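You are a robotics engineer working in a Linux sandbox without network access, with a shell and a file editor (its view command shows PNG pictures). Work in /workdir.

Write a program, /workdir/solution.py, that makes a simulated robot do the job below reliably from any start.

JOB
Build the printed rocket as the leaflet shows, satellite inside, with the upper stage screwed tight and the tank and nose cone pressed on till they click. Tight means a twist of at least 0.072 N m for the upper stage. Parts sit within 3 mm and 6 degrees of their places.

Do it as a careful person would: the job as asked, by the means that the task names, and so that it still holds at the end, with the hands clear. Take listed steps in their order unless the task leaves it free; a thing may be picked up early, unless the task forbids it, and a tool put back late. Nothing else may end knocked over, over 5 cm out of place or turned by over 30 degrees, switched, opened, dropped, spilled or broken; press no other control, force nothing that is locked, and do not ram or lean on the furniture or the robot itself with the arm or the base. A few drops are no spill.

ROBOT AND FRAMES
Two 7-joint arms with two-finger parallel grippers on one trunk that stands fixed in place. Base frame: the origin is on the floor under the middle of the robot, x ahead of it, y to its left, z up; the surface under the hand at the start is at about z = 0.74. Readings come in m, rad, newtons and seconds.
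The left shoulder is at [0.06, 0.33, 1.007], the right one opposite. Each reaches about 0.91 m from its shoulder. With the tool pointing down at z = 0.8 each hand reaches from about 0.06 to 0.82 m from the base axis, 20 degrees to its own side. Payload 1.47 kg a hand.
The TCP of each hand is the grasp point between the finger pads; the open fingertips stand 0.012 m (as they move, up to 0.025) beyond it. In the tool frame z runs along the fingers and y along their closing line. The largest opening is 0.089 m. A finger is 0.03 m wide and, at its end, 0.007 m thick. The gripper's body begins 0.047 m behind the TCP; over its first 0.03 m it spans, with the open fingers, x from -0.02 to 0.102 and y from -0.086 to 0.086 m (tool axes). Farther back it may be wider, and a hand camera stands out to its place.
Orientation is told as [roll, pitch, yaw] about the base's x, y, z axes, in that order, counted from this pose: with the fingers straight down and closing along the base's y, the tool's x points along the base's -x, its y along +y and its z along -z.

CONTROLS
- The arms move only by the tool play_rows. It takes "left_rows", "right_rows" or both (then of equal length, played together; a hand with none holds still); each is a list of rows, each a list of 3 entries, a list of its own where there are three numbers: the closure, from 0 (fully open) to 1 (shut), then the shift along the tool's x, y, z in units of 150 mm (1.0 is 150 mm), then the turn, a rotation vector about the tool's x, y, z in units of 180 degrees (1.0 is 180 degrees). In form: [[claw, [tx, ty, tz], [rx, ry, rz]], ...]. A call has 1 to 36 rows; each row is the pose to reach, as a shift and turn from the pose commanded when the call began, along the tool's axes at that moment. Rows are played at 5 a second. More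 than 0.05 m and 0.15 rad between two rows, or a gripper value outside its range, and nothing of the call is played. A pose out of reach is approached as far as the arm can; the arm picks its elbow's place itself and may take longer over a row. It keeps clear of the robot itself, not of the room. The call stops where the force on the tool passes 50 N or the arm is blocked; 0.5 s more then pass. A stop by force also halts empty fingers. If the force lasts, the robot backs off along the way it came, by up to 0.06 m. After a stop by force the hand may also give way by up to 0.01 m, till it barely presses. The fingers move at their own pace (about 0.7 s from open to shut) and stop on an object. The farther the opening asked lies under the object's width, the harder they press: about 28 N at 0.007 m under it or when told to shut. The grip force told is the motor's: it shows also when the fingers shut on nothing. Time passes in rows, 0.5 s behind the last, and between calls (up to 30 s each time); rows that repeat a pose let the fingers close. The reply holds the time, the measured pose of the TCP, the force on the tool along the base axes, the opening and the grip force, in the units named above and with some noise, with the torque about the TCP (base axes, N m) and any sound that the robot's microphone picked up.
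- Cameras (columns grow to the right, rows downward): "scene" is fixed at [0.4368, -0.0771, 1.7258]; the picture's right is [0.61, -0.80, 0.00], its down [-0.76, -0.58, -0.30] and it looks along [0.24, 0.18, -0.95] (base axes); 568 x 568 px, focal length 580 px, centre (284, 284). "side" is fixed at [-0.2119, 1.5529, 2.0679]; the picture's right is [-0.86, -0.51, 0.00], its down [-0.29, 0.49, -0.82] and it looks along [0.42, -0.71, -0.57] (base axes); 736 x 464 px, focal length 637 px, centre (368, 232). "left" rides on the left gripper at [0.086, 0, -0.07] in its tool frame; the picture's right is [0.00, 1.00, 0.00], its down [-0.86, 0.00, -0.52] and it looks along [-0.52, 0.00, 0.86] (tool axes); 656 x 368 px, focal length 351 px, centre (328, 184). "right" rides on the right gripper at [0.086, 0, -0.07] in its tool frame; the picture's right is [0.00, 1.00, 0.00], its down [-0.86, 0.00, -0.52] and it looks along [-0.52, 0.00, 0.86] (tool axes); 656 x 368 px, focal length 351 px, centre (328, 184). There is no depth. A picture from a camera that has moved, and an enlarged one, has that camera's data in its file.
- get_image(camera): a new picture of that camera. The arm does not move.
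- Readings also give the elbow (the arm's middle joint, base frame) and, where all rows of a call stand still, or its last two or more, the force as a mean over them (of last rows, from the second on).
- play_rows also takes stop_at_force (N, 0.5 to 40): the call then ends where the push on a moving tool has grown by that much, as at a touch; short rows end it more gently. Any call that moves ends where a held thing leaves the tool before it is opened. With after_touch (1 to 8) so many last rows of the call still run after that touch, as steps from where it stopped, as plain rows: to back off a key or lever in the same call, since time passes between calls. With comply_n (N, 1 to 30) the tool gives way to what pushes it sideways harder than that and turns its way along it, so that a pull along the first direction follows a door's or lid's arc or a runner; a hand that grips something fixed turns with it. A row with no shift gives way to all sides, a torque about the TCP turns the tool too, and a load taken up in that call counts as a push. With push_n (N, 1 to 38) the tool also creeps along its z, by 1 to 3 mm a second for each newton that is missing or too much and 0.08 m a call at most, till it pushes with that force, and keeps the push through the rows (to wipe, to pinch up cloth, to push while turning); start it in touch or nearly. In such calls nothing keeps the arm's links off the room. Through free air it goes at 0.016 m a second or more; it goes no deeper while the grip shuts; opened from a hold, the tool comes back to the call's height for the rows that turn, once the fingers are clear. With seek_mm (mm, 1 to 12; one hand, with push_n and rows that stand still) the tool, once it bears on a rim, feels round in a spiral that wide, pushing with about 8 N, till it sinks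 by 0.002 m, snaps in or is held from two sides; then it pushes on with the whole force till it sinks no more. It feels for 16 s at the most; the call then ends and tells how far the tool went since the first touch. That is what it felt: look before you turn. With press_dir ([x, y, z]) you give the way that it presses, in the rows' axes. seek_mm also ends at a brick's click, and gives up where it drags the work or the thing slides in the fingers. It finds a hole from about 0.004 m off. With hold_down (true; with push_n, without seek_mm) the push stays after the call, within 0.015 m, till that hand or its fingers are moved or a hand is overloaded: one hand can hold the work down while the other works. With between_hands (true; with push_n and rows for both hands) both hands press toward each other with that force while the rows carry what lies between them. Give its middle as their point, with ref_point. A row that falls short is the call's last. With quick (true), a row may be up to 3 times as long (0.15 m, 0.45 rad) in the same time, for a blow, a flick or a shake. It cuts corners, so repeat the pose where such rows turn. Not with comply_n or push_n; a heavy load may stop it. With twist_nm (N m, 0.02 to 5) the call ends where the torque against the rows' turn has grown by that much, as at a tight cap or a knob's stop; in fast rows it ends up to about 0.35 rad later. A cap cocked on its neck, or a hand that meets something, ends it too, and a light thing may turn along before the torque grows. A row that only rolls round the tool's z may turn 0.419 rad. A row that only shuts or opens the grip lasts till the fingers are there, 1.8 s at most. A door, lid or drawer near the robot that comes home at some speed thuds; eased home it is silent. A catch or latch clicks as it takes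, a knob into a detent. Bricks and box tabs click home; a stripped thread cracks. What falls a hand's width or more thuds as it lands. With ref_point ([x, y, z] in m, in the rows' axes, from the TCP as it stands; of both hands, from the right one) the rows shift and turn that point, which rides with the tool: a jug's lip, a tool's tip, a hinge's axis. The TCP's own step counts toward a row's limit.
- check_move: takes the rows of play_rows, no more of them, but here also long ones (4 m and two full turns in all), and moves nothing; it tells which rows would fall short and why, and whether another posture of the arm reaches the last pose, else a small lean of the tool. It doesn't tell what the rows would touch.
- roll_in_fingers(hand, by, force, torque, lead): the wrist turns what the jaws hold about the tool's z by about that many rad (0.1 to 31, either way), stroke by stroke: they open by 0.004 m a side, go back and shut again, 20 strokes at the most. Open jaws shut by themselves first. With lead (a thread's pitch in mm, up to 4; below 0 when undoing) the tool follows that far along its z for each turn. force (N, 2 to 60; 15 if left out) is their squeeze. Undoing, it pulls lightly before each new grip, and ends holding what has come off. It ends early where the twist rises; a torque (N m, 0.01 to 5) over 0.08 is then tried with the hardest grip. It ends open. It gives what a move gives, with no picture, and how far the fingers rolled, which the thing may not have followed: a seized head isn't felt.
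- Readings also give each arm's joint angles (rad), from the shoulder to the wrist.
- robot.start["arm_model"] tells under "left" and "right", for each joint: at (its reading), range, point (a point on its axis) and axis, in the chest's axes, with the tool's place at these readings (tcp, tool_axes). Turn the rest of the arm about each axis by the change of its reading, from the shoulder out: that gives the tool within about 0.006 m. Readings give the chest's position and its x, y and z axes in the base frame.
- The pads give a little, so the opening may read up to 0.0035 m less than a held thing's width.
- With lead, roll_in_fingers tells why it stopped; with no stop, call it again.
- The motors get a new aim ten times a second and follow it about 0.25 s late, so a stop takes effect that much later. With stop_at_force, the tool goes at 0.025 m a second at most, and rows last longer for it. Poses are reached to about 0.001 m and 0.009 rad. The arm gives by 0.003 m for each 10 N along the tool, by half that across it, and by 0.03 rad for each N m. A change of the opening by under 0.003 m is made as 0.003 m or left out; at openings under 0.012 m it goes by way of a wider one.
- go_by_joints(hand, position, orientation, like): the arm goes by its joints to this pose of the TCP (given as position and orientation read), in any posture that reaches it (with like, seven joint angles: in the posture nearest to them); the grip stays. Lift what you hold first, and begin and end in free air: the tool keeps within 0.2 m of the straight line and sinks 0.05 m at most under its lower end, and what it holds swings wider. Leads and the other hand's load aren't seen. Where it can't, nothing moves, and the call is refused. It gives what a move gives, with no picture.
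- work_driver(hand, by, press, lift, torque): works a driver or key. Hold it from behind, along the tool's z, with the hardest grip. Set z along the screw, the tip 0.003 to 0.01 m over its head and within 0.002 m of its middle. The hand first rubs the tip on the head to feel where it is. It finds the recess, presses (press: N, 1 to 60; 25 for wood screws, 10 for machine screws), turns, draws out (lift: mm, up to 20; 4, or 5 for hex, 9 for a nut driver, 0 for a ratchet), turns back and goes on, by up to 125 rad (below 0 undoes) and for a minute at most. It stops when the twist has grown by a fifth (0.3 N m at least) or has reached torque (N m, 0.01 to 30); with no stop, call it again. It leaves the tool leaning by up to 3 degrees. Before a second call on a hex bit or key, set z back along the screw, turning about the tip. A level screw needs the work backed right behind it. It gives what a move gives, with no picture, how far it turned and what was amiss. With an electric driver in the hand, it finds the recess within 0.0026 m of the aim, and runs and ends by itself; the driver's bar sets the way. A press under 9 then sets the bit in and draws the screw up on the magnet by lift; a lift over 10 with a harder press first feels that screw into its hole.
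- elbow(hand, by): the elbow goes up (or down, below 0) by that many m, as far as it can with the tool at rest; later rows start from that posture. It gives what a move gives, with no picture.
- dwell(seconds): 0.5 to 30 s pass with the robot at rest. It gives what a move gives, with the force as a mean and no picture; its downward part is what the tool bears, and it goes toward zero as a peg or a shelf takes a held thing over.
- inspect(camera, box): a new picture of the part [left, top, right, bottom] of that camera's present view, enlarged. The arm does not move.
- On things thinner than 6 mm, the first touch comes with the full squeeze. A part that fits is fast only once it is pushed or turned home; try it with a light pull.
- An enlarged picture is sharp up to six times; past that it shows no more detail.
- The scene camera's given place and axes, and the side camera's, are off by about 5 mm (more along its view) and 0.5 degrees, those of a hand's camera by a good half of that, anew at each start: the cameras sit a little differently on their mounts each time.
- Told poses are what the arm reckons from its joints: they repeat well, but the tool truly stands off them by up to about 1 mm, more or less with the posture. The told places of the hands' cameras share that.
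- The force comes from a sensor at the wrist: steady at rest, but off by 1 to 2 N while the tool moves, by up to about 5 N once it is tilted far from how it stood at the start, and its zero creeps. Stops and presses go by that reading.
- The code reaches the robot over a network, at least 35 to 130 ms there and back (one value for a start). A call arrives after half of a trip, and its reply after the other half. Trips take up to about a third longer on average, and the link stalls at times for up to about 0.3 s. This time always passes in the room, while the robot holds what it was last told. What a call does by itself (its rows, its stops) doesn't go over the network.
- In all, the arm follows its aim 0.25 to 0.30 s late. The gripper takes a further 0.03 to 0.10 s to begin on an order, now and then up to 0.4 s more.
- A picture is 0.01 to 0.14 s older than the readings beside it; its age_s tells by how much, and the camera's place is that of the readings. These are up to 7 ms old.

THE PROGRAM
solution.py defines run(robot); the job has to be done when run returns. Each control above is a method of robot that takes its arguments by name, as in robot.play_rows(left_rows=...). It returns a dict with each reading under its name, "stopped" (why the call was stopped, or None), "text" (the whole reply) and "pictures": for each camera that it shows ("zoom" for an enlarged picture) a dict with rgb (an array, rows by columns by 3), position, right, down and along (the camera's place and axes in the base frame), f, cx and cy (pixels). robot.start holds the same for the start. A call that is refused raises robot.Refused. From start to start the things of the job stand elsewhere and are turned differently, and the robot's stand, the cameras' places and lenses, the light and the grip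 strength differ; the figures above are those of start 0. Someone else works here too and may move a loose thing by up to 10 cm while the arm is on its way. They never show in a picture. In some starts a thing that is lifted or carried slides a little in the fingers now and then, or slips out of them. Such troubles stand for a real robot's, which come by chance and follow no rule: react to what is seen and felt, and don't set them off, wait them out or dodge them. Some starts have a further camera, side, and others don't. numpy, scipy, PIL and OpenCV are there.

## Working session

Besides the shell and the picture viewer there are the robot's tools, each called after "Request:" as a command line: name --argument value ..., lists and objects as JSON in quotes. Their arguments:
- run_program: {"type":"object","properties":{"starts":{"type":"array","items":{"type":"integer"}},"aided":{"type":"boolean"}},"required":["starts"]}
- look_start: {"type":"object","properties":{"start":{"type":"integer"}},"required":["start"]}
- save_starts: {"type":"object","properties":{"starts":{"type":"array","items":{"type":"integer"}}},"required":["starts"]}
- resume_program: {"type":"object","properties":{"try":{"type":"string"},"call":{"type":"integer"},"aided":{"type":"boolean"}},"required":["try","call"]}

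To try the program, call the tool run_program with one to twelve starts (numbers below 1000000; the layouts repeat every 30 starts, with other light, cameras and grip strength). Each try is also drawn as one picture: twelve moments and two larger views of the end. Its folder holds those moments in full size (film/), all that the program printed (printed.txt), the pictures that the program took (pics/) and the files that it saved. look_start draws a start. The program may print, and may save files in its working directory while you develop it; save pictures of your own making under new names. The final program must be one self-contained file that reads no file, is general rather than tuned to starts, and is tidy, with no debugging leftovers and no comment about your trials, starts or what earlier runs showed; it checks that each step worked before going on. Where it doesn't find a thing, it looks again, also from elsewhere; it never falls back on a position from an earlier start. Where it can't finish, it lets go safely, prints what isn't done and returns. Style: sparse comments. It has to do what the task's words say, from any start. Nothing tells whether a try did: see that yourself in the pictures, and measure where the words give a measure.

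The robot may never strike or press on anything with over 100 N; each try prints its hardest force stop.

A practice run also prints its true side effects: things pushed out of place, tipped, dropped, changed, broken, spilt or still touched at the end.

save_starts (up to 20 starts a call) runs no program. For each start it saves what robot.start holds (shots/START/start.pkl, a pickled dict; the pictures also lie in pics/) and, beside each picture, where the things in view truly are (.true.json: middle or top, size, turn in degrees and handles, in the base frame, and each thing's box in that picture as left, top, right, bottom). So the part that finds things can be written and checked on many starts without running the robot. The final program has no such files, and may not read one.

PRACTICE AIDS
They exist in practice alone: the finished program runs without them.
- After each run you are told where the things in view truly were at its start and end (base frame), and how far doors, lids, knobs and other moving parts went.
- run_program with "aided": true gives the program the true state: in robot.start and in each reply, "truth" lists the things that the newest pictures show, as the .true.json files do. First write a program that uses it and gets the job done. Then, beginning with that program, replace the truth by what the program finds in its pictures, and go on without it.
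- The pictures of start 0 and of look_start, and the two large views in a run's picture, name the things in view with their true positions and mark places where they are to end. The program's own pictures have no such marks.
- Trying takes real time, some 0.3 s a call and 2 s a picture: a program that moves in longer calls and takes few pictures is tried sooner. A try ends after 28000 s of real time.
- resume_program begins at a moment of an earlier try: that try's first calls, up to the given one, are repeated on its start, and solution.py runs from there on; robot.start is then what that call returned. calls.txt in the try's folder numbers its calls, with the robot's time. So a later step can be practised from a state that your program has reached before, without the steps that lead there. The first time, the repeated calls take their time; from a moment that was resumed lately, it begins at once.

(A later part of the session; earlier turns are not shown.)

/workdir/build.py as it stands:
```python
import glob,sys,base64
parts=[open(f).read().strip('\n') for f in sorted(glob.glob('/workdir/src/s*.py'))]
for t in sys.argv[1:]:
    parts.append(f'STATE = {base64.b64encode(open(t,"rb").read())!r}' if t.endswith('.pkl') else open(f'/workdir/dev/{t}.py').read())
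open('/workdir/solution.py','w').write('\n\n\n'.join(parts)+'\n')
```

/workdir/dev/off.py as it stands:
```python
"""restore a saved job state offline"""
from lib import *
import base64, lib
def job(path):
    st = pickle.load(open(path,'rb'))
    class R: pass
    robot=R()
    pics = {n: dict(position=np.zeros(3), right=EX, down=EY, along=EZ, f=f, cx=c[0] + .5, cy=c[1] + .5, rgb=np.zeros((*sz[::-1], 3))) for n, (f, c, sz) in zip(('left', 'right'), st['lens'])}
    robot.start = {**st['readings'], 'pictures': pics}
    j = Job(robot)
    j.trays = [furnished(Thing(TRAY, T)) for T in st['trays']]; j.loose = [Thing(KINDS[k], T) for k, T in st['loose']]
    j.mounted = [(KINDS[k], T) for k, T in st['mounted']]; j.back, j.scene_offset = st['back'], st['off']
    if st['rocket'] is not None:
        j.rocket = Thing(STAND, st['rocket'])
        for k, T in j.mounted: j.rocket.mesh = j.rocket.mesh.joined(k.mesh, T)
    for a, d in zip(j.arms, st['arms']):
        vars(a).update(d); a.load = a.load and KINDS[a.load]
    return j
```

```bash
cd /workdir && cat src/s8_job.py src/s9_run.py
```

```text
# ---------------------------------------------------------------- the job

TIGHT = 0.072
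TRIES = 12


class Job(Hands):
    def __init__(self, robot):
        super().__init__(robot)
        self.seat, self.fastened, self.rocket_moved, self.attempt = None, False, False, 0

    # ------------------------------------------------------------ the stand

    def prepare(self):
        self.survey()
        self.locate_stand()
        if norm(self.rocket.T[:3, 3] - self.site) > 0.05 or self.rocket.tilt > 3 * DEG:
            self.draw_stand_near()
        for arm in sorted(self.arms, key=lambda arm: arm.parked):
            if not arm.calibrated:
                self.calibrate(arm)
        self.park_both()
        seen = Thing(STAND, self.rocket.T)
        if self.refind(self.scene(self.scene(), seen.middle, 0.15), seen, 0.04, level=4):
            self.correct_scene(self.rocket.middle - seen.middle)

    def correct_scene(self, error):
        """Shifts the scene camera, and all that it has found, by its error as seen on the stand."""
        if norm(error) < 0.04:
            error = error * (1, 1, 0)
            self.scene_offset += error
            self.back += error[0]
            for thing in self.trays + self.loose:
                thing.T = pose(error) @ thing.T

    def locate_stand(self):
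        """Measures the stand with a hand's camera, after searching for it if the scene camera saw none."""
        for place in [self.site + (x, y, 0) for y, x in product((0, 0.2, -0.2), (0.2, 0))] if self.rocket is None else ():
            views = self.views_of(place, 0.35)
            while self.rocket is None and (view := next(views, None)):
                self.rocket = next(iter(detect(view, {STAND: 1}, (0.25, self.back, -0.55, 0.55), lambda point: TABLE)), None)
        if self.rocket is None:
            raise Setback('found no stand')
        rough = self.rocket.middle
        if not any(self.refind(view, self.rocket, 0.045, 4) or self.refind(view, self.rocket, 0.045, 4, LEANS)
                   for view in self.views_of(rough, 0.22, 1)):
            self.lose(self.rocket)
            raise Setback('the stand is no longer where it was')
        self.correct_scene(self.rocket.middle - rough)

    def draw_stand_near(self):
        """Sets the stand where both hands reach it from above, turned so that the wrist can face every slot."""
        arm = self.pick(self.rocket, lambda arm, G, width: True)
        yaw = bearing(self.site - self.arms[0].chain.shoulder) / DEG
        points = [self.site + (x, y, 0) for x, y in product((0, -0.04), (0, 0.04, -0.04, 0.08, -0.08))]
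        self.rocket = self.set_down(arm, points, (yaw - 90, yaw + 90))

    def calibrate(self, arm):
        """Finds where the hand's camera really sits, by looking at the stand from three sides."""
        self.park(self.other(arm))
        views, sightings = [], []
        top = self.rocket.T[:3, 3] + EZ * 0.135
        outward = bearing(top - arm.chain.shoulder) + np.pi
        postures = [next(arm.chain.postures(pose(top) @ turn(EZ, outward + a) @ DOWN)) for a in (-1.75, 0, 1.75)]
        if arm.width < 0.07:
            arm.set_width(OPEN)
        for q in sorted(postures, key=lambda q: -np.sign(arm.joints[6]) * q[6]):
            self.travel(arm, q)
            views.append(arm.look())
            if not self.refind(views[-1], self.rocket, 0.015, level=5):
                self.lose(self.rocket)
                raise Setback('the stand is no longer where it was')
            sightings.append(self.rocket.T)
        arm.correction, arm.calibrated = mount_error(views, sightings), True
        self.rocket.T = upright(views[-1].T @ arm.correction @ inv(views[-1].T) @ sightings[-1])

    def relocate_rocket(self):
        for arm in self.arms:
            if not arm.parked:
                arm.rise(0.1)
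                self.park(arm)
        turns = swivels(44, 4)
        self.refind(self.scene(self.scene(), self.rocket.middle, 0.25), self.rocket, 0.13, 3, turns)
        if not any(self.refind(view, self.rocket, 0.13, 1, turns) for view in self.views_of(self.rocket.middle, 0.32)):
            raise Setback('found no rocket')
        self.rocket_moved = False

    # ------------------------------------------------------------ one part

    def fetch(self, step):
        """Gets the step's part into a hand that can set it in its place; returns the arm."""
        places, space = [self.rocket.T @ seat for seat in step.seats], Space([self.rocket], 9)

        def usable(arm, G, width):
            return G[2, 2] < -0.7 and any(self.reachable_places(arm, G, width, places, hover_over(step), space))

        arm = next((arm for arm in self.arms if arm.load), None)
        if arm is None:
            if step.kind in self.missing():
                self.search(step.kind)
            parts = sorted((t for t in self.loose if t.kind is step.kind),
                           key=lambda t: (t.tilt > 0.2, norm(t.middle - self.rocket.middle)))
            if not parts:
                raise Setback(f'found no {step.kind.name}')
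            arm = self.pick(parts[self.attempt // 2 % len(parts)], usable)
        return arm if usable(arm, arm.grasp, arm.grip_width) else self.pass_over(arm, usable)

    def measure_rocket(self, view):
        mesh, others = self.rocket.mesh, self.around(self.rocket)
        T = fit(view, mesh, upright(self.rocket.T), (3, 3, 0.5, 0.15, 0.15, 2), others=others, reach=3 * MM)
        if agreement(view, mesh, T, others).mean() > 0.5:
            self.rocket.T = T
        elif not self.refind(view, self.rocket, 0.015, turns=swivels(12, 4)):
            self.rocket_moved = True
            raise Setback('the rocket is no longer where it was')

    def sight(self, arm, step):
        """Measures the load and the rocket in one picture, so that the camera's errors cancel."""
        mouth = apply(self.rocket.T @ self.seat, (0, 0, step.entry * MM))
        view = arm.look((arm.held.middle + mouth) / 2, 0.05)
        self.measure_load(arm, view)
        self.measure_rocket(view)

    def height(self, arm):
        """How far the load stands above its seat, in mm."""
        return (inv(self.rocket.T @ self.seat) @ arm.held.T)[2, 3] / MM

    def align(self, arm, offset):
        return arm.glide(self.rocket.T @ self.seat @ offset @ arm.grasp, step=3 * MM, stop_at_force=3)

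    def feel_down(self, arm, step, force):
        """Lowers the load toward its place; tells whether it came to bear on something."""
        return bool(arm.rise((step.rest - 6 - self.height(arm)) * MM, step=MM, stop_at_force=force)['stopped'])

    def withdraw(self, arm, step):
        arm.rise((step.clear + 10 - self.height(arm)) * MM, step=4 * MM, stop_at_force=9)

    def insert(self, arm, step):
        """Lowers the load into its place, feeling round for the opening where it bears on the rim."""
        for _ in range(3):
            self.sight(arm, step)
            if apart(arm.held.T, self.rocket.T @ self.seat)[1] > 4 * DEG:
                self.carry(arm, [self.rocket.T @ self.seat], hover_over(step))
                self.sight(arm, step)
            for height in sorted({step.clear, step.entry}, reverse=True):
                self.align(arm, shift(z=(height + 4) * MM))
            bears = self.feel_down(arm, step, 3)
            if self.height(arm) > max(step.entry - 7, step.rest + 2):
                arm.glide(arm.aim, rest=2, push_n=5, seek_mm=3, press_dir=list(-arm.T[2, :3]))
            if step.rest + 2 < self.height(arm) < step.entry - 7:
                bears = self.feel_down(arm, step, 8)
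            if bears and abs(self.height(arm) - step.rest) < 4.5:
                return
            self.withdraw(arm, step)
        raise Setback(f'the {step.kind.name} does not go in')

    def press(self, arm, step):
        """Pushes harder each time until the part clicks, or is fast against a light pull."""
        for force in (14, 21, 28, 35):
            if not arm.clicked:
                arm.rise(-(force * 0.4 + 5) * MM, step=MM, stop_at_force=force)
        if not arm.clicked and not arm.rise(6 * MM, step=0.5 * MM, stop_at_force=4)['stopped']:
            self.withdraw(arm, step)
            raise Setback(f'the {step.kind.name} does not click')

    def screw(self, arm):
        """Rolls the upper stage down its thread until the twist is twice what tight asks for."""
        arm.load = None
        for _ in range(3):
            reply = arm.call('roll_in_fingers', hand=arm.name, by=5 * np.pi, force=15, torque=2 * TIGHT, lead=3)
            arm.aim, arm.claw = arm.T, 1 - arm.width / OPEN
            if 'twist' in (reply['stopped'] or ''):
                return
        self.release(arm)
        raise Setback('the upper stage does not tighten')

    def see_on_seat(self, view, part, step):
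        """Brings a part's pose up to date if a picture shows it in its place, or stuck on the way there."""
        self.measure_rocket(view)
        place, others, seen = self.rocket.T @ self.seat, self.around(part), []
        for height, spread in product(range(0, step.entry + 3, 4), ((0.7, 0.7, 1.5, 1, 1, 2.5), (2, 2, 3, 10, 10, 3))):
            T = fit(view, part.mesh, shift(z=height * MM) @ place, spread, others=others)
            seen.append((agreement(view, part.mesh, T, others).mean() - 0.05 * bool(seen), T))
            if seen[0][0] > 0.65:
                break
        quality, T = max(seen, key=lambda pair: pair[0])
        if quality > 0.45:
            part.T, part.quality = T, quality
        return quality > 0.45

    def in_place(self, step, arm=None):
        """Looks whether the part sits in its place, from other sides too if it does not seem to."""
        part = Thing(step.kind, self.rocket.T @ self.seat)
        self.loose.append(part)
        try:
            for view in chain([arm.look(part.middle, 0.06)] if arm else [], self.views_of(part.middle, 0.2)):
                if self.see_on_seat(view, part, step) and (self.fastened or not step.rest):
                    error = inv(self.rocket.T @ self.seat) @ part.T
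                    if norm(apply(error, part.mesh.middle) - part.mesh.middle) < 2.5 * MM and error[2, 2] > np.cos(5 * DEG):
                        part.quality = 0
                        return True
            return False
        finally:
            if not part.quality:
                self.lose(part)

    def mount(self, step):
        if self.rocket_moved:
            self.relocate_rocket()
        if not (self.seat is not None and step.kind in self.missing() and self.in_place(step)):
            arm = self.fetch(step)
            self.seat, self.fastened, arm.clicked = None, False, False
            place = self.carry(arm, [self.rocket.T @ seat for seat in step.seats], hover_over(step))
            self.seat = inv(self.rocket.T) @ place
            self.insert(arm, step)
            if step.kind is UPPER:
                self.screw(arm)
            elif step.rest:
                self.press(arm, step)
            self.fastened = True
            self.release(arm)
            if not self.in_place(step, arm):
                raise Setback(f'the {step.kind.name} does not sit in its place')
        self.mounted.append((step.kind, self.seat))
        self.rocket.mesh, self.seat = self.rocket.mesh.joined(step.kind.mesh, self.seat), None

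    # ------------------------------------------------------------ the whole

    def recover(self, put_down):
        """Backs the hands away from whatever they are close to."""
        self.stale = True
        for arm in self.arms:
            arm.load = arm.load if arm.holding else None
            if not arm.parked and self.space(arm).gap(arm, arm.joints, arm.width) < 5 * MM:
                arm.glide(arm.T @ shift(z=-0.04), step=5 * MM, stop_at_force=9)
        for arm in self.arms:
            if arm.load and (put_down or arm.load is STAND):
                self.put_aside(arm)

    def persist(self, task, *arguments):
        """Tries a task until it works; a part that fails twice running is put down and taken anew."""
        for attempt in range(TRIES):
            self.attempt = attempt
            try:
                if attempt:
                    self.recover(put_down=attempt % 3 == 2)
                task(*arguments)
                return True
            except Setback as setback:
                print(f'Setback: {setback}.')
        return False

    def leave(self):
        self.recover(put_down=True)
        self.park_both()
def run(robot):
    job = Job(robot)
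    if job.persist(job.prepare):
        all(job.persist(job.mount, step) for step in STEPS)
    job.persist(job.leave)
    left = [step.kind.name for step in STEPS[len(job.mounted):]]
    print(f'Not done: {", ".join(left)}.' if left else 'The rocket is built.')
```

```bash
cd /workdir && python3 build.py tail xd && tail -3 solution.py && cat dev/t_mc.py && cat sm.sh
```

```text
Job.carry = carry
SEED, NDROP, DROPS = 2, 4, ['tank', 'booster', 'collar', 'upper stage', 'satellite', 'nose cone', 'fin']

"""Monte-Carlo: is there a plan for a dropped part?"""
from off import *
import time
def states(kind):
    out=[]
    for f in sorted(glob.glob('/workdir/runs/02[67]_*/s[0-9]*.pkl')):
        st=pickle.load(open(f,'rb')); n=len(st['mounted'])
        if n<len(STEPS) and STEPS[n].kind is kind and st['rocket'] is not None and not any(a['load'] for a in st['arms']) and any(k==kind.name for k,_ in st['loose']): out.append(f)
    return out
def sample(kind,rng,files):
    f=files[rng.integers(len(files))]; j=job(f)
    th=min([t for t in j.loose if t.kind is kind],key=lambda t:norm(t.middle-j.rocket.middle)); home=th.middle
    sp=Space([t for t in j.trays+j.things if t is not th],j.back)
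    def free(T):
        p=apply(T,th.mesh.points)
        if sp.tree.query(apply(T,th.mesh.middle)+EZ*.004)[0]<.007 or sp.tree.query(apply(T,th.mesh.middle*.7)+EZ*.004)[0]<.007: return False
        return sp.tree.query(p)[0].min()>1.8*MM and sp.above_floor(p)>-.5*MM and sp.inside(p)>0
    while True:
        u=rng.uniform(0,.8)**1.5; p=home*(1-u)+j.site*u+rng.normal(0,.04,3); p[2]=j.floor(p)
        rest=kind.rests[rng.integers(1,min(len(kind.rests),3))] if kind not in (COLLAR,) else kind.rests[rng.integers(2)]
        T=set_on(p,kind.mesh,turn(EZ,rng.uniform(0,7))@rest)
        if free(T): break
    if rng.random()<.5:
        d=turn(EZ,rng.uniform(0,7))[:3,0]*.002
        for _ in range(30):
            if not free(pose(d)@T): break
            T=pose(d)@T
    th.T=T; step=STEPS[len(j.mounted)]
    places, space = [j.rocket.T @ seat for seat in step.seats], Space([j.rocket], 9)
    def usable(arm, G, width):
        return G[2, 2] < -0.7 and any(j.reachable_places(arm, G, width, places, hover_over(step), space))
    return f,j,th,usable
if __name__=='__main__':
  for name in sys.argv[2:]:
    kind=KINDS[name.replace('_',' ')]; files=states(kind); ok=dr=0; N=int(sys.argv[1]); t0=time.time(); bad=[]
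    for i in range(N):
        f,j,th,usable=sample(kind,np.random.default_rng(i),files)
        try: r=j.plan_pick(j.nearer_arm(th.middle),th,usable)
        except Setback: r=None
        ok+=r is not None; dr+=r is not None and r[1].hold.point is None
        if r is None:
            sp=Space([t for t in j.trays+j.things if t is not th],j.back)
            bad.append(f"{i}:{np.round(th.middle[:2],2)}g{len(grasps(j.arms[0],th,drag_poses(th,False),sp,-EZ))}")
    print(name,ok,'drags',dr,N,f'{(time.time()-t0)/N:.1f}s',*bad,flush=True)
#!/bin/bash
# sm.sh RUNPREFIX : compact summary of runs
for d in /workdir/runs/$1*; do echo "== $(basename $d): $(grep -c snap $d/log.txt) snaps, $(grep -o 'fingers rolled: [0-9.]*' $d/log.txt | tr '\n' ' ')"
grep MOUNTED $d/log.txt | sed 's/.*MOUNTED //; s/^\(...\)[a-z ]*/\1 /; s/ -> / >/' | tr '\n' '|'; echo
grep -E '!!|refind failed|left the tool|stopped in|DRAG|EXAMINE' $d/log.txt | grep -v -e snap -e purpose | cut -c1-130; done
```

Request:
run_program --starts '[8,11,16,19,22,24,1,6,14,27]' --aided true

```text
start 8: the program ran to its end; ended at 769 s after 327 calls; force stops 0; side effects: none; picture: runs/032_start8/film.png
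truly, at the start (base frame, m): rocket stand middle [0.568, -0.051, 0.783], turned -124.0 degrees; rocket fin middle [0.561, 0.217, 0.766], turned -87.0 degrees; rocket fin middle [0.645, 0.22, 0.766], turned -87.0 degrees; rocket fin middle [0.565, 0.127, 0.766], turned -87.0 degrees; rocket fin middle [0.649, 0.13, 0.766], turned -87.0 degrees; rocket booster middle [0.698, 0.226, 0.785], turned 3.0 degrees; rocket booster middle [0.702, 0.137, 0.785], turned 3.0 degrees; rocket collar middle [0.691, -0.313, 0.75], turned -90.0 degrees; model satellite middle [0.541, -0.265, 0.756], turned -90.0 degrees; fuel tank middle [0.687, -0.217, 0.786], turned -85.0 degrees; upper stage middle [0.605, -0.213, 0.764], turned -90.0 degrees; nose cone middle [0.611, -0.288, 0.762], turned 136.0 degrees; rocket section tray middle [0.625, -0.265, 0.747], turned -90.0 degrees
truly, at the end (base frame, m): rocket stand middle [0.394, -0.007, 0.783], turned -141.0 degrees; rocket fin middle [0.398, 0.031, 0.79], turned 84.0 degrees; rocket fin middle [0.39, -0.046, 0.79], turned -96.0 degrees; rocket fin middle [0.433, -0.011, 0.79], turned -6.0 degrees; rocket fin middle [0.356, -0.004, 0.79], turned 174.0 degrees; rocket booster middle [0.371, -0.026, 0.839], turned -142.0 degrees; rocket booster middle [0.418, 0.011, 0.839], turned 38.0 degrees; rocket collar middle [0.394, -0.007, 0.88], turned 45.0 degrees; model satellite middle [0.395, -0.007, 0.93], turned -32.0 degrees; fuel tank middle [0.394, -0.007, 0.856], turned -142.0 degrees; upper stage middle [0.394, -0.007, 0.906], turned -78.0 degrees; nose cone middle [0.394, -0.007, 0.948], turned 127.0 degrees
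Setback: dropped on purpose.
Setback: dropped on purpose.
Setback: dropped on purpose.
The rocket is built.

start 11: the program ran to its end; ended at 790 s after 344 calls; force stops 0; side effects: none; picture: runs/032_start11/film.png
truly, at the start (base frame, m): rocket stand middle [0.573, 0.005, 0.783], turned 135.0 degrees; rocket fin middle [0.563, 0.267, 0.766], turned -90.0 degrees; rocket fin middle [0.647, 0.267, 0.766], turned -90.0 degrees; rocket fin middle [0.563, 0.177, 0.766], turned -90.0 degrees; rocket fin middle [0.647, 0.177, 0.766], turned -90.0 degrees; rocket booster middle [0.7, 0.27, 0.785], turned 0.0 degrees; rocket booster middle [0.7, 0.18, 0.785], turned 0.0 degrees; rocket collar middle [0.66, -0.233, 0.75], turned -10.0 degrees; model satellite middle [0.541, -0.215, 0.756], turned -90.0 degrees; fuel tank middle [0.667, -0.158, 0.768], turned 12.0 degrees; upper stage middle [0.605, -0.163, 0.764], turned -90.0 degrees; nose cone middle [0.572, -0.261, 0.762], turned -158.0 degrees; fin tray middle [0.625, 0.225, 0.748], turned -90.0 degrees; rocket section tray middle [0.625, -0.215, 0.747], turned -90.0 degrees
truly, at the end (base frame, m): rocket stand middle [0.389, 0.003, 0.783], turned 42.0 degrees; rocket fin middle [0.427, 0.0, 0.79], turned -3.0 degrees; rocket fin middle [0.391, 0.041, 0.79], turned 87.0 degrees; rocket fin middle [0.35, 0.005, 0.79], turned 177.0 degrees; rocket fin middle [0.387, -0.036, 0.79], turned -93.0 degrees; rocket booster middle [0.412, 0.022, 0.839], turned 40.0 degrees; rocket booster middle [0.366, -0.017, 0.839], turned -140.0 degrees; rocket collar middle [0.389, 0.003, 0.88], turned -147.0 degrees; model satellite middle [0.389, 0.003, 0.93], turned -37.0 degrees; fuel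 tank middle [0.389, 0.003, 0.856], turned -140.0 degrees; upper stage middle [0.389, 0.003, 0.906], turned -64.0 degrees; nose cone middle [0.389, 0.003, 0.948], turned -132.0 degrees
Setback: dropped on purpose.
Setback: the fin has to be taken anew.
Setback: the collar is no longer where it was.
Setback: dropped on purpose.
Setback: dropped on purpose.
The rocket is built.

start 16: the program ran to its end; ended at 774 s after 342 calls; force stops 0; side effects: none; picture: runs/032_start16/film.png
truly, at the start (base frame, m): rocket stand middle [0.688, 0.032, 0.783], turned -92.0 degrees; rocket fin middle [0.613, 0.317, 0.766], turned -90.0 degrees; rocket fin middle [0.697, 0.317, 0.766], turned -90.0 degrees; rocket fin middle [0.613, 0.227, 0.766], turned -90.0 degrees; rocket fin middle [0.697, 0.227, 0.766], turned -90.0 degrees; rocket booster middle [0.75, 0.32, 0.785], turned 0.0 degrees; rocket booster middle [0.75, 0.23, 0.785], turned 0.0 degrees; rocket collar middle [0.741, -0.213, 0.75], turned -90.0 degrees; model satellite middle [0.591, -0.165, 0.756], turned -90.0 degrees; fuel tank middle [0.737, -0.117, 0.786], turned -85.0 degrees; upper stage middle [0.674, -0.133, 0.764], turned -113.0 degrees; nose cone middle [0.63, -0.252, 0.762], turned 177.0 degrees; fin tray middle [0.675, 0.275, 0.748], turned -90.0 degrees
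truly, at the end (base frame, m): rocket stand middle [0.446, -0.002, 0.783], turned -135.0 degrees; rocket fin middle [0.484, -0.002, 0.79], turned 0.0 degrees; rocket fin middle [0.446, 0.037, 0.79], turned 90.0 degrees; rocket fin middle [0.407, -0.002, 0.79], turned -180.0 degrees; rocket fin middle [0.446, -0.041, 0.79], turned -90.0 degrees; rocket booster middle [0.467, 0.019, 0.839], turned 44.0 degrees; rocket booster middle [0.424, -0.023, 0.839], turned -136.0 degrees; rocket collar middle [0.446, -0.002, 0.88], turned -68.0 degrees; model satellite middle [0.445, -0.002, 0.93], turned -147.0 degrees; fuel tank middle [0.446, -0.002, 0.856], turned -136.0 degrees; upper stage middle [0.446, -0.002, 0.906], turned -75.0 degrees; nose cone middle [0.446, -0.002, 0.948], turned -162.0 degrees
Setback: dropped on purpose.
Setback: dropped on purpose.
Setback: dropped on purpose.
Setback: missed the satellite.
Setback: the satellite has to be taken anew.
The rocket is built.

start 19: the program ran to its end; ended at 694 s after 282 calls; force stops 0; side effects: none; picture: runs/032_start19/film.png
truly, at the start (base frame, m): rocket stand middle [0.602, 0.103, 0.783], turned -20.0 degrees; rocket fin middle [0.563, 0.366, 0.766], turned -90.0 degrees; rocket fin middle [0.647, 0.366, 0.766], turned -90.0 degrees; rocket fin middle [0.563, 0.276, 0.766], turned -90.0 degrees; rocket fin middle [0.647, 0.276, 0.766], turned -90.0 degrees; rocket booster middle [0.7, 0.37, 0.785], turned 0.0 degrees; rocket booster middle [0.7, 0.28, 0.785], turned 0.0 degrees; rocket collar middle [0.691, -0.163, 0.75], turned -90.0 degrees; model satellite middle [0.541, -0.115, 0.756], turned -90.0 degrees; fuel tank middle [0.687, -0.067, 0.786], turned -85.0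 degrees; upper stage middle [0.555, -0.067, 0.764], turned 28.0 degrees; nose cone middle [0.633, -0.161, 0.762], turned 103.0 degrees; rocket section tray middle [0.625, -0.115, 0.747], turned -90.0 degrees; fin tray middle [0.625, 0.325, 0.748], turned -90.0 degrees
truly, at the end (base frame, m): rocket stand middle [0.387, 0.002, 0.783], turned -140.0 degrees; rocket fin middle [0.391, 0.04, 0.79], turned 85.0 degrees; rocket fin middle [0.349, 0.005, 0.79], turned 175.0 degrees; rocket fin middle [0.384, -0.037, 0.79], turned -95.0 degrees; rocket fin middle [0.426, -0.002, 0.79], turned -5.0 degrees; rocket booster middle [0.411, 0.021, 0.839], turned 39.0 degrees; rocket booster middle [0.364, -0.017, 0.839], turned -141.0 degrees; rocket collar middle [0.387, 0.002, 0.88], turned -73.0 degrees; model satellite middle [0.387, 0.002, 0.93], turned -47.0 degrees; fuel tank middle [0.387, 0.002, 0.856], turned 39.0 degrees; upper stage middle [0.387, 0.002, 0.906], turned 27.0 degrees; nose cone middle [0.387, 0.002, 0.948], turned 119.0 degrees; fin tray middle [0.625, 0.325, 0.748], turned -90.0 degrees
Setback: dropped on purpose.
Setback: dropped on purpose.
Setback: dropped on purpose.
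The rocket is built.

start 22: the program ran to its end; ended at 1031 s after 427 calls; force stops 0; side effects: none; picture: runs/032_start22/film.png
truly, at the start (base frame, m): rocket stand middle [0.631, -0.049, 0.783], turned 159.0 degrees; rocket fin middle [0.563, 0.217, 0.766], turned -90.0 degrees; rocket fin middle [0.647, 0.217, 0.766], turned -90.0 degrees; rocket fin middle [0.563, 0.127, 0.766], turned -90.0 degrees; rocket fin middle [0.647, 0.127, 0.766], turned -90.0 degrees; rocket booster middle [0.7, 0.22, 0.785], turned 0.0 degrees; rocket booster middle [0.7, 0.13, 0.785], turned 0.0 degrees; rocket collar middle [0.664, -0.287, 0.75], turned -178.0 degrees; model satellite middle [0.541, -0.265, 0.756], turned -90.0 degrees; fuel tank middle [0.687, -0.217, 0.786], turned -85.0 degrees; upper stage middle [0.583, -0.217, 0.764], turned 172.0 degrees; nose cone middle [0.55, -0.318, 0.762], turned 146.0 degrees; rocket section tray middle [0.625, -0.265, 0.747], turned -90.0 degrees; fin tray middle [0.625, 0.175, 0.748], turned -90.0 degrees; teal t-shirt middle [0.757, -0.602, 0.788], its own corners (two of the hem, then the upper outer ends) [[0.663, -0.61, 0.747], [0.768, -0.583, 0.746], [0.677, -0.731, 0.756], [0.688, -0.542, 0.745]], the middle of its top edge [0.868, -0.634, 0.749], 12% lying open; wash basket middle [0.765, -0.625, 0.782], turned -90.0 degrees
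truly, at the end (base frame, m): rocket stand middle [0.391, -0.001, 0.783], turned -137.0 degrees; rocket fin middle [0.352, 0.0, 0.79], turned 178.0 degrees; rocket fin middle [0.43, -0.002, 0.79], turned -2.0 degrees; rocket fin middle [0.392, 0.038, 0.79], turned 88.0 degrees; rocket fin middle [0.39, -0.04, 0.79], turned -92.0 degrees; rocket booster middle [0.413, 0.019, 0.839], turned 42.0 degrees; rocket booster middle [0.369, -0.021, 0.839], turned -138.0 degrees; rocket collar middle [0.391, -0.001, 0.88], turned -172.0 degrees; model satellite middle [0.39, -0.001, 0.93], turned 59.0 degrees; fuel tank middle [0.391, -0.001, 0.856], turned 42.0 degrees; upper stage middle [0.391, -0.001, 0.906], turned -176.0 degrees; nose cone middle [0.391, -0.001, 0.948], turned 109.0 degrees
Setback: dropped on purpose.
Setback: the booster has to be taken anew.
Setback: dropped on purpose.
Setback: dropped on purpose.
Setback: dropped on purpose.
Setback: the satellite has to be taken anew.
The rocket is built.

start 24: the program ran to its end; ended at 386 s after 171 calls; force stops 0; side effects: none; picture: runs/032_start24/film.png
truly, at the start (base frame, m): rocket stand middle [0.573, -0.003, 0.783], turned 20.0 degrees; rocket fin middle [0.563, 0.267, 0.766], turned -90.0 degrees; rocket fin middle [0.647, 0.267, 0.766], turned -90.0 degrees; rocket fin middle [0.563, 0.177, 0.766], turned -90.0 degrees; rocket fin middle [0.647, 0.177, 0.766], turned -90.0 degrees; rocket booster middle [0.7, 0.27, 0.785], turned 0.0 degrees; rocket booster middle [0.7, 0.18, 0.785], turned 0.0 degrees; rocket collar middle [0.689, -0.266, 0.75], turned -91.0 degrees; model satellite middle [0.54, -0.214, 0.756], turned -91.0 degrees; fuel tank middle [0.687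, -0.169, 0.786], turned -86.0 degrees; upper stage middle [0.623, -0.189, 0.764], turned 78.0 degrees; nose cone middle [0.639, -0.275, 0.762], turned -23.0 degrees; fin tray middle [0.625, 0.225, 0.748], turned -90.0 degrees; teal t-shirt middle [0.757, -0.552, 0.788], its own corners (two of the hem, then the upper outer ends) [[0.663, -0.56, 0.747], [0.768, -0.533, 0.746], [0.677, -0.681, 0.756], [0.688, -0.492, 0.745]], the middle of its top edge [0.868, -0.584, 0.749], 12% lying open; wash basket middle [0.765, -0.575, 0.782], turned -90.0 degrees
truly, at the end (base frame, m): rocket stand middle [0.392, 0.002, 0.783], turned 45.0 degrees; rocket fin middle [0.354, 0.002, 0.79], turned -180.0 degrees; rocket fin middle [0.393, -0.037, 0.79], turned -90.0 degrees; rocket fin middle [0.525, 0.168, 0.752], turned -170.0 degrees; rocket fin middle [0.392, 0.041, 0.79], turned 90.0 degrees; rocket booster middle [0.7, 0.27, 0.785], turned 0.0 degrees; rocket booster middle [0.7, 0.18, 0.785], turned 0.0 degrees; rocket collar middle [0.689, -0.266, 0.75], turned -91.0 degrees; model satellite middle [0.54, -0.214, 0.756], turned -91.0 degrees; fuel tank middle [0.687, -0.169, 0.786], turned -86.0 degrees; upper stage middle [0.623, -0.189, 0.764], turned 78.0 degrees; nose cone middle [0.639, -0.275, 0.762], turned -23.0 degrees
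Setback: dropped on purpose.
Setback: found no way to take the fin.
Setback: found no way to take the fin.
Setback: found no way to take the fin.
Setback: found no way to take the fin.
Setback: found no way to take the fin.
Setback: found no way to take the fin.
Setback: found no way to take the fin.
Setback: found no way to take the fin.
Setback: found no way to take the fin.
Setback: found no way to take the fin.
Setback: found no way to take the fin.
Setback: found no way to take the fin.
Not done: fin, tank, booster, booster, collar, upper stage, satellite, nose cone.

start 1: the program ran to its end; ended at 720 s after 304 calls; force stops 0; side effects: none; picture: runs/032_start1/film.png
truly, at the start (base frame, m): rocket stand middle [0.655, -0.097, 0.783], turned -131.0 degrees; rocket fin middle [0.563, 0.167, 0.766], turned -90.0 degrees; rocket fin middle [0.647, 0.167, 0.766], turned -90.0 degrees; rocket fin middle [0.563, 0.077, 0.766], turned -90.0 degrees; rocket fin middle [0.647, 0.077, 0.766], turned -90.0 degrees; rocket booster middle [0.7, 0.17, 0.785], turned 0.0 degrees; rocket booster middle [0.7, 0.08, 0.785], turned 0.0 degrees; rocket collar middle [0.691, -0.363, 0.75], turned -90.0 degrees; model satellite middle [0.541, -0.315, 0.756], turned -90.0 degrees; fuel tank middle [0.672, -0.291, 0.768], turned 19.0 degrees; upper stage middle [0.586, -0.319, 0.764], turned 1.0 degrees; nose cone middle [0.634, -0.389, 0.762], turned 6.0 degrees; fin tray middle [0.625, 0.125, 0.748], turned -90.0 degrees; rocket section tray middle [0.625, -0.315, 0.747], turned -90.0 degrees
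truly, at the end (base frame, m): rocket stand middle [0.388, 0.001, 0.783], turned -136.0 degrees; rocket fin middle [0.349, 0.001, 0.79], turned 179.0 degrees; rocket fin middle [0.427, 0.0, 0.79], turned -1.0 degrees; rocket fin middle [0.389, 0.04, 0.79], turned 89.0 degrees; rocket fin middle [0.387, -0.038, 0.79], turned -91.0 degrees; rocket booster middle [0.366, -0.02, 0.839], turned -137.0 degrees; rocket booster middle [0.41, 0.021, 0.839], turned 43.0 degrees; rocket collar middle [0.388, 0.001, 0.88], turned 33.0 degrees; model satellite middle [0.388, 0.001, 0.93], turned -53.0 degrees; fuel tank middle [0.388, 0.001, 0.856], turned -137.0 degrees; upper stage middle [0.388, 0.001, 0.906], turned 36.0 degrees; nose cone middle [0.388, 0.001, 0.948], turned -154.0 degrees; rocket section tray middle [0.625, -0.315, 0.747], turned -90.0 degrees
Setback: dropped on purpose.
Setback: dropped on purpose.
Setback: dropped on purpose.
The rocket is built.

start 6: the program ran to its end; ended at 755 s after 330 calls; force stops 0; side effects: none; picture: runs/032_start6/film.png
truly, at the start (base frame, m): rocket stand middle [0.6, 0.053, 0.783], turned 38.0 degrees; rocket fin middle [0.613, 0.316, 0.766], turned -90.0 degrees; rocket fin middle [0.697, 0.316, 0.766], turned -90.0 degrees; rocket fin middle [0.613, 0.226, 0.766], turned -90.0 degrees; rocket fin middle [0.697, 0.226, 0.766], turned -90.0 degrees; rocket booster middle [0.75, 0.32, 0.785], turned 0.0 degrees; rocket booster middle [0.75, 0.23, 0.785], turned 0.0 degrees; rocket collar middle [0.735, -0.239, 0.75], turned 152.0 degrees; model satellite middle [0.579, -0.171, 0.756], turned -89.0 degrees; fuel tank middle [0.724, -0.119, 0.786], turned -84.0 degrees; upper stage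 middle [0.653, -0.129, 0.764], turned -134.0 degrees; nose cone middle [0.636, -0.226, 0.762], turned 69.0 degrees
truly, at the end (base frame, m): rocket stand middle [0.427, 0.001, 0.783], turned 33.0 degrees; rocket fin middle [0.419, -0.037, 0.79], turned -102.0 degrees; rocket fin middle [0.465, -0.007, 0.79], turned -12.0 degrees; rocket fin middle [0.435, 0.039, 0.79], turned 78.0 degrees; rocket fin middle [0.389, 0.009, 0.79], turned 168.0 degrees; rocket booster middle [0.402, -0.015, 0.839], turned -148.0 degrees; rocket booster middle [0.452, 0.017, 0.839], turned 32.0 degrees; rocket collar middle [0.427, 0.001, 0.88], turned -93.0 degrees; model satellite middle [0.427, 0.001, 0.93], turned 78.0 degrees; fuel tank middle [0.427, 0.001, 0.856], turned -148.0 degrees; upper stage middle [0.427, 0.001, 0.906], turned 135.0 degrees; nose cone middle [0.427, 0.001, 0.948], turned -134.0 degrees
Setback: dropped on purpose.
Setback: dropped on purpose.
Setback: dropped on purpose.
Setback: dropped on purpose.
The rocket is built.

start 14: the program ran to its end; ended at 649 s after 301 calls; force stops 0; side effects: none; picture: runs/032_start14/film.png
truly, at the start (base frame, m): rocket stand middle [0.651, 0.062, 0.783], turned -60.0 degrees; rocket fin middle [0.563, 0.317, 0.766], turned -90.0 degrees; rocket fin middle [0.647, 0.317, 0.766], turned -90.0 degrees; rocket fin middle [0.563, 0.227, 0.766], turned -90.0 degrees; rocket fin middle [0.647, 0.227, 0.766], turned -90.0 degrees; rocket booster middle [0.7, 0.32, 0.785], turned 0.0 degrees; rocket booster middle [0.7, 0.23, 0.785], turned 0.0 degrees; rocket collar middle [0.699, -0.228, 0.75], turned -132.0 degrees; model satellite middle [0.547, -0.168, 0.756], turned -87.0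 degrees; fuel tank middle [0.69, -0.113, 0.786], turned -82.0 degrees; upper stage middle [0.566, -0.118, 0.764], turned 162.0 degrees; nose cone middle [0.602, -0.19, 0.762], turned -106.0 degrees; fin tray middle [0.625, 0.275, 0.748], turned -90.0 degrees; rocket section tray middle [0.631, -0.164, 0.747], turned -87.0 degrees
truly, at the end (base frame, m): rocket stand middle [0.404, 0.0, 0.783], turned -133.0 degrees; rocket fin middle [0.403, 0.038, 0.79], turned 91.0 degrees; rocket fin middle [0.366, -0.001, 0.79], turned -178.0 degrees; rocket fin middle [0.405, -0.039, 0.79], turned -88.0 degrees; rocket fin middle [0.443, 0.0, 0.79], turned 1.0 degrees; rocket booster middle [0.384, -0.022, 0.839], turned -133.0 degrees; rocket booster middle [0.689, 0.185, 0.759], turned 170.0 degrees; rocket collar middle [0.699, -0.228, 0.75], turned -132.0 degrees; model satellite middle [0.547, -0.168, 0.756], turned -87.0 degrees; fuel tank middle [0.404, 0.0, 0.856], turned 46.0 degrees; upper stage middle [0.566, -0.118, 0.764], turned 162.0 degrees; nose cone middle [0.602, -0.19, 0.762], turned -106.0 degrees; fin tray middle [0.624, 0.276, 0.748], turned -90.0 degrees
Setback: dropped on purpose.
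Setback: the booster is no longer where it was.
Setback: the booster is no longer where it was.
Setback: the booster is no longer where it was.
Setback: the booster is no longer where it was.
Setback: the booster is no longer where it was.
Setback: the booster is no longer where it was.
Setback: the booster is no longer where it was.
Setback: the booster is no longer where it was.
Setback: the booster is no longer where it was.
Setback: the booster is no longer where it was.
Setback: the booster is no longer where it was.
Setback: the booster is no longer where it was.
Not done: booster, collar, upper stage, satellite, nose cone.

start 27: the program ran to its end; ended at 843 s after 359 calls; force stops 0; side effects: none; picture: runs/032_start27/film.png
truly, at the start (base frame, m): rocket stand middle [0.643, 0.072, 0.783], turned -80.0 degrees; rocket fin middle [0.613, 0.317, 0.766], turned -90.0 degrees; rocket fin middle [0.697, 0.317, 0.766], turned -90.0 degrees; rocket fin middle [0.613, 0.227, 0.766], turned -90.0 degrees; rocket fin middle [0.697, 0.227, 0.766], turned -90.0 degrees; rocket booster middle [0.75, 0.32, 0.785], turned 0.0 degrees; rocket booster middle [0.75, 0.23, 0.785], turned 0.0 degrees; rocket collar middle [0.741, -0.213, 0.75], turned -90.0 degrees; model satellite middle [0.591, -0.165, 0.756], turned -90.0 degrees; fuel tank middle [0.737, -0.117, 0.786], turned -85.0 degrees; upper stage middle [0.638, -0.131, 0.764], turned 56.0 degrees; nose cone middle [0.662, -0.204, 0.762], turned 14.0 degrees; rocket section tray middle [0.675, -0.165, 0.747], turned -90.0 degrees; fin tray middle [0.675, 0.275, 0.748], turned -90.0 degrees
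truly, at the end (base frame, m): rocket stand middle [0.443, 0.0, 0.783], turned -129.0 degrees; rocket fin middle [0.447, -0.039, 0.79], turned -84.0 degrees; rocket fin middle [0.482, 0.003, 0.79], turned 6.0 degrees; rocket fin middle [0.439, 0.038, 0.79], turned 96.0 degrees; rocket fin middle [0.405, -0.005, 0.79], turned -174.0 degrees; rocket booster middle [0.462, 0.023, 0.839], turned 51.0 degrees; rocket booster middle [0.424, -0.024, 0.839], turned -129.0 degrees; rocket collar middle [0.443, 0.0, 0.88], turned -62.0 degrees; model satellite middle [0.443, 0.0, 0.93], turned -122.0 degrees; fuel tank middle [0.443, 0.0, 0.856], turned 51.0 degrees; upper stage middle [0.443, 0.0, 0.906], turned 84.0 degrees; nose cone middle [0.443, 0.0, 0.948], turned -90.0 degrees
Setback: dropped on purpose.
Setback: dropped on purpose.
Setback: dropped on purpose.
Setback: dropped on purpose.
Setback: the nose cone has to be taken anew.
Setback: the nose cone has to be taken anew.
The rocket is built.
```

```bash
cd /workdir; ./sm.sh 032 | cut -c1-220 | head -90; ls runs/032_start14 | head -5; ls runs/032_start14 | wc -l
```

```text
== 032_start1: 2 snaps, fingers rolled: 12.217 
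fin 0.1 >0.1|fin 0.3 >0.3|fin 1.4 >1.4|fin 1.4 >1.4|tan 8.6 >1.4|boo -0.7 >-0.7|boo -1.1 >-1.1|col 0.4 >0.4|upp 5.9 >5.9|sat 2.4 >2.1|nos 1.9 >1.9|
[267 640s] refind failed nose cone
[273 646s] EXAMINE nose cone 0.62 [269, 271, 273] [ 633.7 -390.   761.8] [ 613.1 -408.6  771.9][ 42.2 110.1  23.3]
== 032_start11: 2 snaps, fingers rolled: 12.235 
fin 1.4 >1.4|fin 39.5 >1.3|fin 0.6 >0.6|fin 1.0 >1.0|tan 1.5 >1.5|boo -0.9 >-0.9|boo -1.6 >-1.6|col 0.2 >0.2|upp 5.9 >5.9|sat 0.1 >0.1|nos 1.7 >1.7|
[116 273s] !! the fin has to be taken anew
[119 276s] refind failed fin
[125 282s] EXAMINE fin 0.68 [121, 123, 125] [410.9 213.6 743.4] [402.8 182.1 744.2][121.8  89.4 -87.5]
[216 480s] refind failed collar
[222 487s] EXAMINE collar 0.01 [218, 220, 222] [ 660.5 -234.6  752.2] [ 660.5 -234.8  746.2][-1.7  0.8  0.3]
[222 487s] !! the collar is no longer where it was
[239 521s] refind failed nose cone
[244 533s] !! go_by_joints was refused: it found no way there; nothing moved
[285 674s] refind failed nose cone
[298 697s] refind failed nose cone
== 032_start14: 1 snaps, 
fin 0.0 >0.0|fin 0.5 >0.5|fin 0.3 >0.3|fin 0.0 >0.0|tan 1.6 >1.6|boo 38.8 >-0.9|
[151 332s] refind failed booster
[157 338s] EXAMINE booster 0.23 [153, 155, 157] [690.4 183.8 749. ] [684.5 143.1 745.4][ 87.9  82.4 113.6]
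[157 338s] !! the booster is no longer where it was
[164 358s] refind failed booster
[170 364s] EXAMINE booster 0.24 [166, 168, 170] [690.5 183.5 750.3] [684.5 142.7 748.4][ 87.7  84.6 113.7]
[170 364s] !! the booster is no longer where it was
[177 385s] refind failed booster
[183 391s] EXAMINE booster 0.22 [179, 181, 183] [690.2 184.  751.3] [683.2 143.3 751. ][ 86.4  87.  112.9]
[183 391s] !! the booster is no longer where it was
[190 413s] refind failed booster
[196 419s] EXAMINE booster 0.26 [192, 194, 196] [690.2 184.2 750.9] [684.2 143.3 750.8][ 87.8  87.2 113.4]
[196 419s] !! the booster is no longer where it was
[203 441s] refind failed booster
[209 447s] EXAMINE booster 0.23 [205, 207, 209] [690.  184.  750.5] [683.2 143.3 749.2][ 86.6  85.4 114.6]
[209 447s] !! the booster is no longer where it was
[216 468s] refind failed booster
[222 474s] EXAMINE booster 0.23 [218, 220, 222] [690.4 183.9 750.9] [684.  143.2 749.6][ 87.4  85.7 111.1]
[222 474s] !! the booster is no longer where it was
[229 497s] refind failed booster
[235 503s] EXAMINE booster 0.25 [231, 233, 235] [689.7 183.9 750.3] [682.8 143.2 748.6][ 86.5  85.  113.8]
[235 503s] !! the booster is no longer where it was
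[242 524s] refind failed booster
[248 530s] EXAMINE booster 0.24 [244, 246, 248] [690.4 183.9 752.9] [683.6 143.3 754.4][ 86.9  90.  108.1]
[248 530s] !! the booster is no longer where it was
[255 552s] refind failed booster
[261 558s] EXAMINE booster 0.25 [257, 259, 261] [690.6 184.1 751.4] [684.  143.4 750.2][ 86.8  85.4 115.1]
[261 558s] !! the booster is no longer where it was
[268 581s] refind failed booster
[274 586s] EXAMINE booster 0.28 [270, 272, 274] [690.5 184.  751.9] [683.9 143.3 751.9][ 87.   87.4 113.3]
[274 586s] !! the booster is no longer where it was
[281 609s] refind failed booster
[287 614s] EXAMINE booster 0.25 [283, 285, 287] [690.3 183.8 751.3] [683.9 143.  750.6][ 87.3  86.6 111.3]
[287 614s] !! the booster is no longer where it was
[294 636s] refind failed booster
[300 642s] EXAMINE booster 0.23 [296, 298, 300] [690.2 183.6 751.8] [683.6 142.9 751.9][ 86.9  87.6 112.8]
[300 642s] !! the booster is no longer where it was
== 032_start16: 2 snaps, fingers rolled: 12.462 
fin 0.8 >0.8|fin 0.5 >0.5|fin 0.5 >0.5|fin 2.0 >2.0|tan 1.9 >1.9|boo -0.7 >-0.7|boo 5.0 -1.3 >-1.3|col 0.9 >0.9|upp 6.6 >6.6|sat 11.8 >4.0|nos 0.6 >0.6|
[54 123s] refind failed fin
[105 220s] EXAMINE fin 0.79 [101, 103, 105] [618.7 240.5 754.1] [601.1 267.3 748.2][ -11.5   90.2 -104.8]
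[256 608s] !! missed the satellite
[280 648s] !! the satellite has to be taken anew
== 032_start19: 2 snaps, fingers rolled: 12.217 
fin -0.2 >-0.2|fin 0.4 >0.4|fin 3.7 1.5 >1.5|fin -0.0 >-0.0|tan 0.2 >0.2|boo -0.5 >-0.5|boo -0.5 >-0.5|col 21.2 >0.6|upp 5.9 >5.9|sat 0.4 >0.4|nos 0.9 >0.9|
== 032_start22: 2 snaps, fingers rolled: 12.2 
fin 0.3 >0.3|fin 0.1 >0.1|fin 29.0 2.0 >2.0|fin 1.0 >1.0|tan 0.6 >0.6|boo -0.9 >-0.9|boo -0.8 >-0.8|col 20.6 >0.6|upp 5.8 >5.8|sat 8.8 >3.5|nos 2.5 >2.5|
[135 303s] EXAMINE booster 0.61 [131, 133, 135] [700.5 130.5 785.5] [705.3 130.5 744.5][-0.2  0.   0.6]
[156 349s] EXAMINE booster 0.56 [152, 154, 156] [700.5 220.9 785.2] [705.4 220.9 744.2][-0.1 -0.1  0.4]
[186 416s] !! the booster has to be taken anew
[195 425s] EXAMINE booster 0.58 [191, 193, 195] [393.1 196.8 748.7] [409.7 234.5 750.7][-119.9   90.2 -113.5]
[253 553s] refind failed collar
[259 559s] EXAMINE collar 0.66 [255, 257, 259] [ 605.5 -176.9  756. ] [ 605.6 -175.5  750.2][13.6  0.4 -3. ]
[268 604s] DRAG collar tilt 0 got [ 1.95 -2.73 -0.49] 15
[283 672s] DRAG collar tilt 0 got [ 1.48 -1.41 -0.03] 6
[363 891s] !! the satellite has to be taken anew
== 032_start24: 0 snaps, 
fin 0.3 >0.3|fin -0.5 >-0.5|fin 24.2 1.7 >1.7|
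[104 234s] EXAMINE fin 0.53 [100, 102, 104] [525.2 168.5 753. ] [551.4 150.1 747. ][ 99.3  88.7 103.7]
[104 234s] !! found no way to take the fin
[110 248s] EXAMINE fin 0.53 [106, 108, 110] [525.2 168.7 753.3] [551.3 150.3 747.2][ 99.4  88.7 103.8]
[110 248s] !! found no way to take the fin
[116 260s] EXAMINE fin 0.54 [112, 114, 116] [525.3 168.6 752.9] [551.5 150.3 747. ][ 99.6  89.2 103.8]
[116 260s] !! found no way to take the fin
[122 274s] EXAMINE fin 0.52 [118, 120, 122] [525.7 168.6 753.5] [552.  150.4 747.8][ 99.6  88.9 103.1]
[122 274s] !! found no way to take the fin
[128 288s] EXAMINE fin 0.49 [124, 126, 128] [525.3 168.8 753.2] [551.7 150.6 747.6][ 99.7  89.5 103.2]
[128 288s] !! found no way to take the fin
[134 300s] EXAMINE fin 0.53 [130, 132, 134] [525.4 168.6 753.2] [551.5 150.3 747. ][ 99.5  88.8 104. ]
[134 300s] !! found no way to take the fin
[140 314s] EXAMINE fin 0.52 [136, 138, 140] [525.3 168.7 753.3] [551.5 150.3 747.4][ 99.5  88.9 103.6]
[140 314s] !! found no way to take the fin
[146 327s] EXAMINE fin 0.55 [142, 144, 146] [525.3 168.6 753.4] [551.4 150.2 747.2][ 99.4  88.8 104.1]
calls.txt
film
film.png
log.txt
o003.png
260
```

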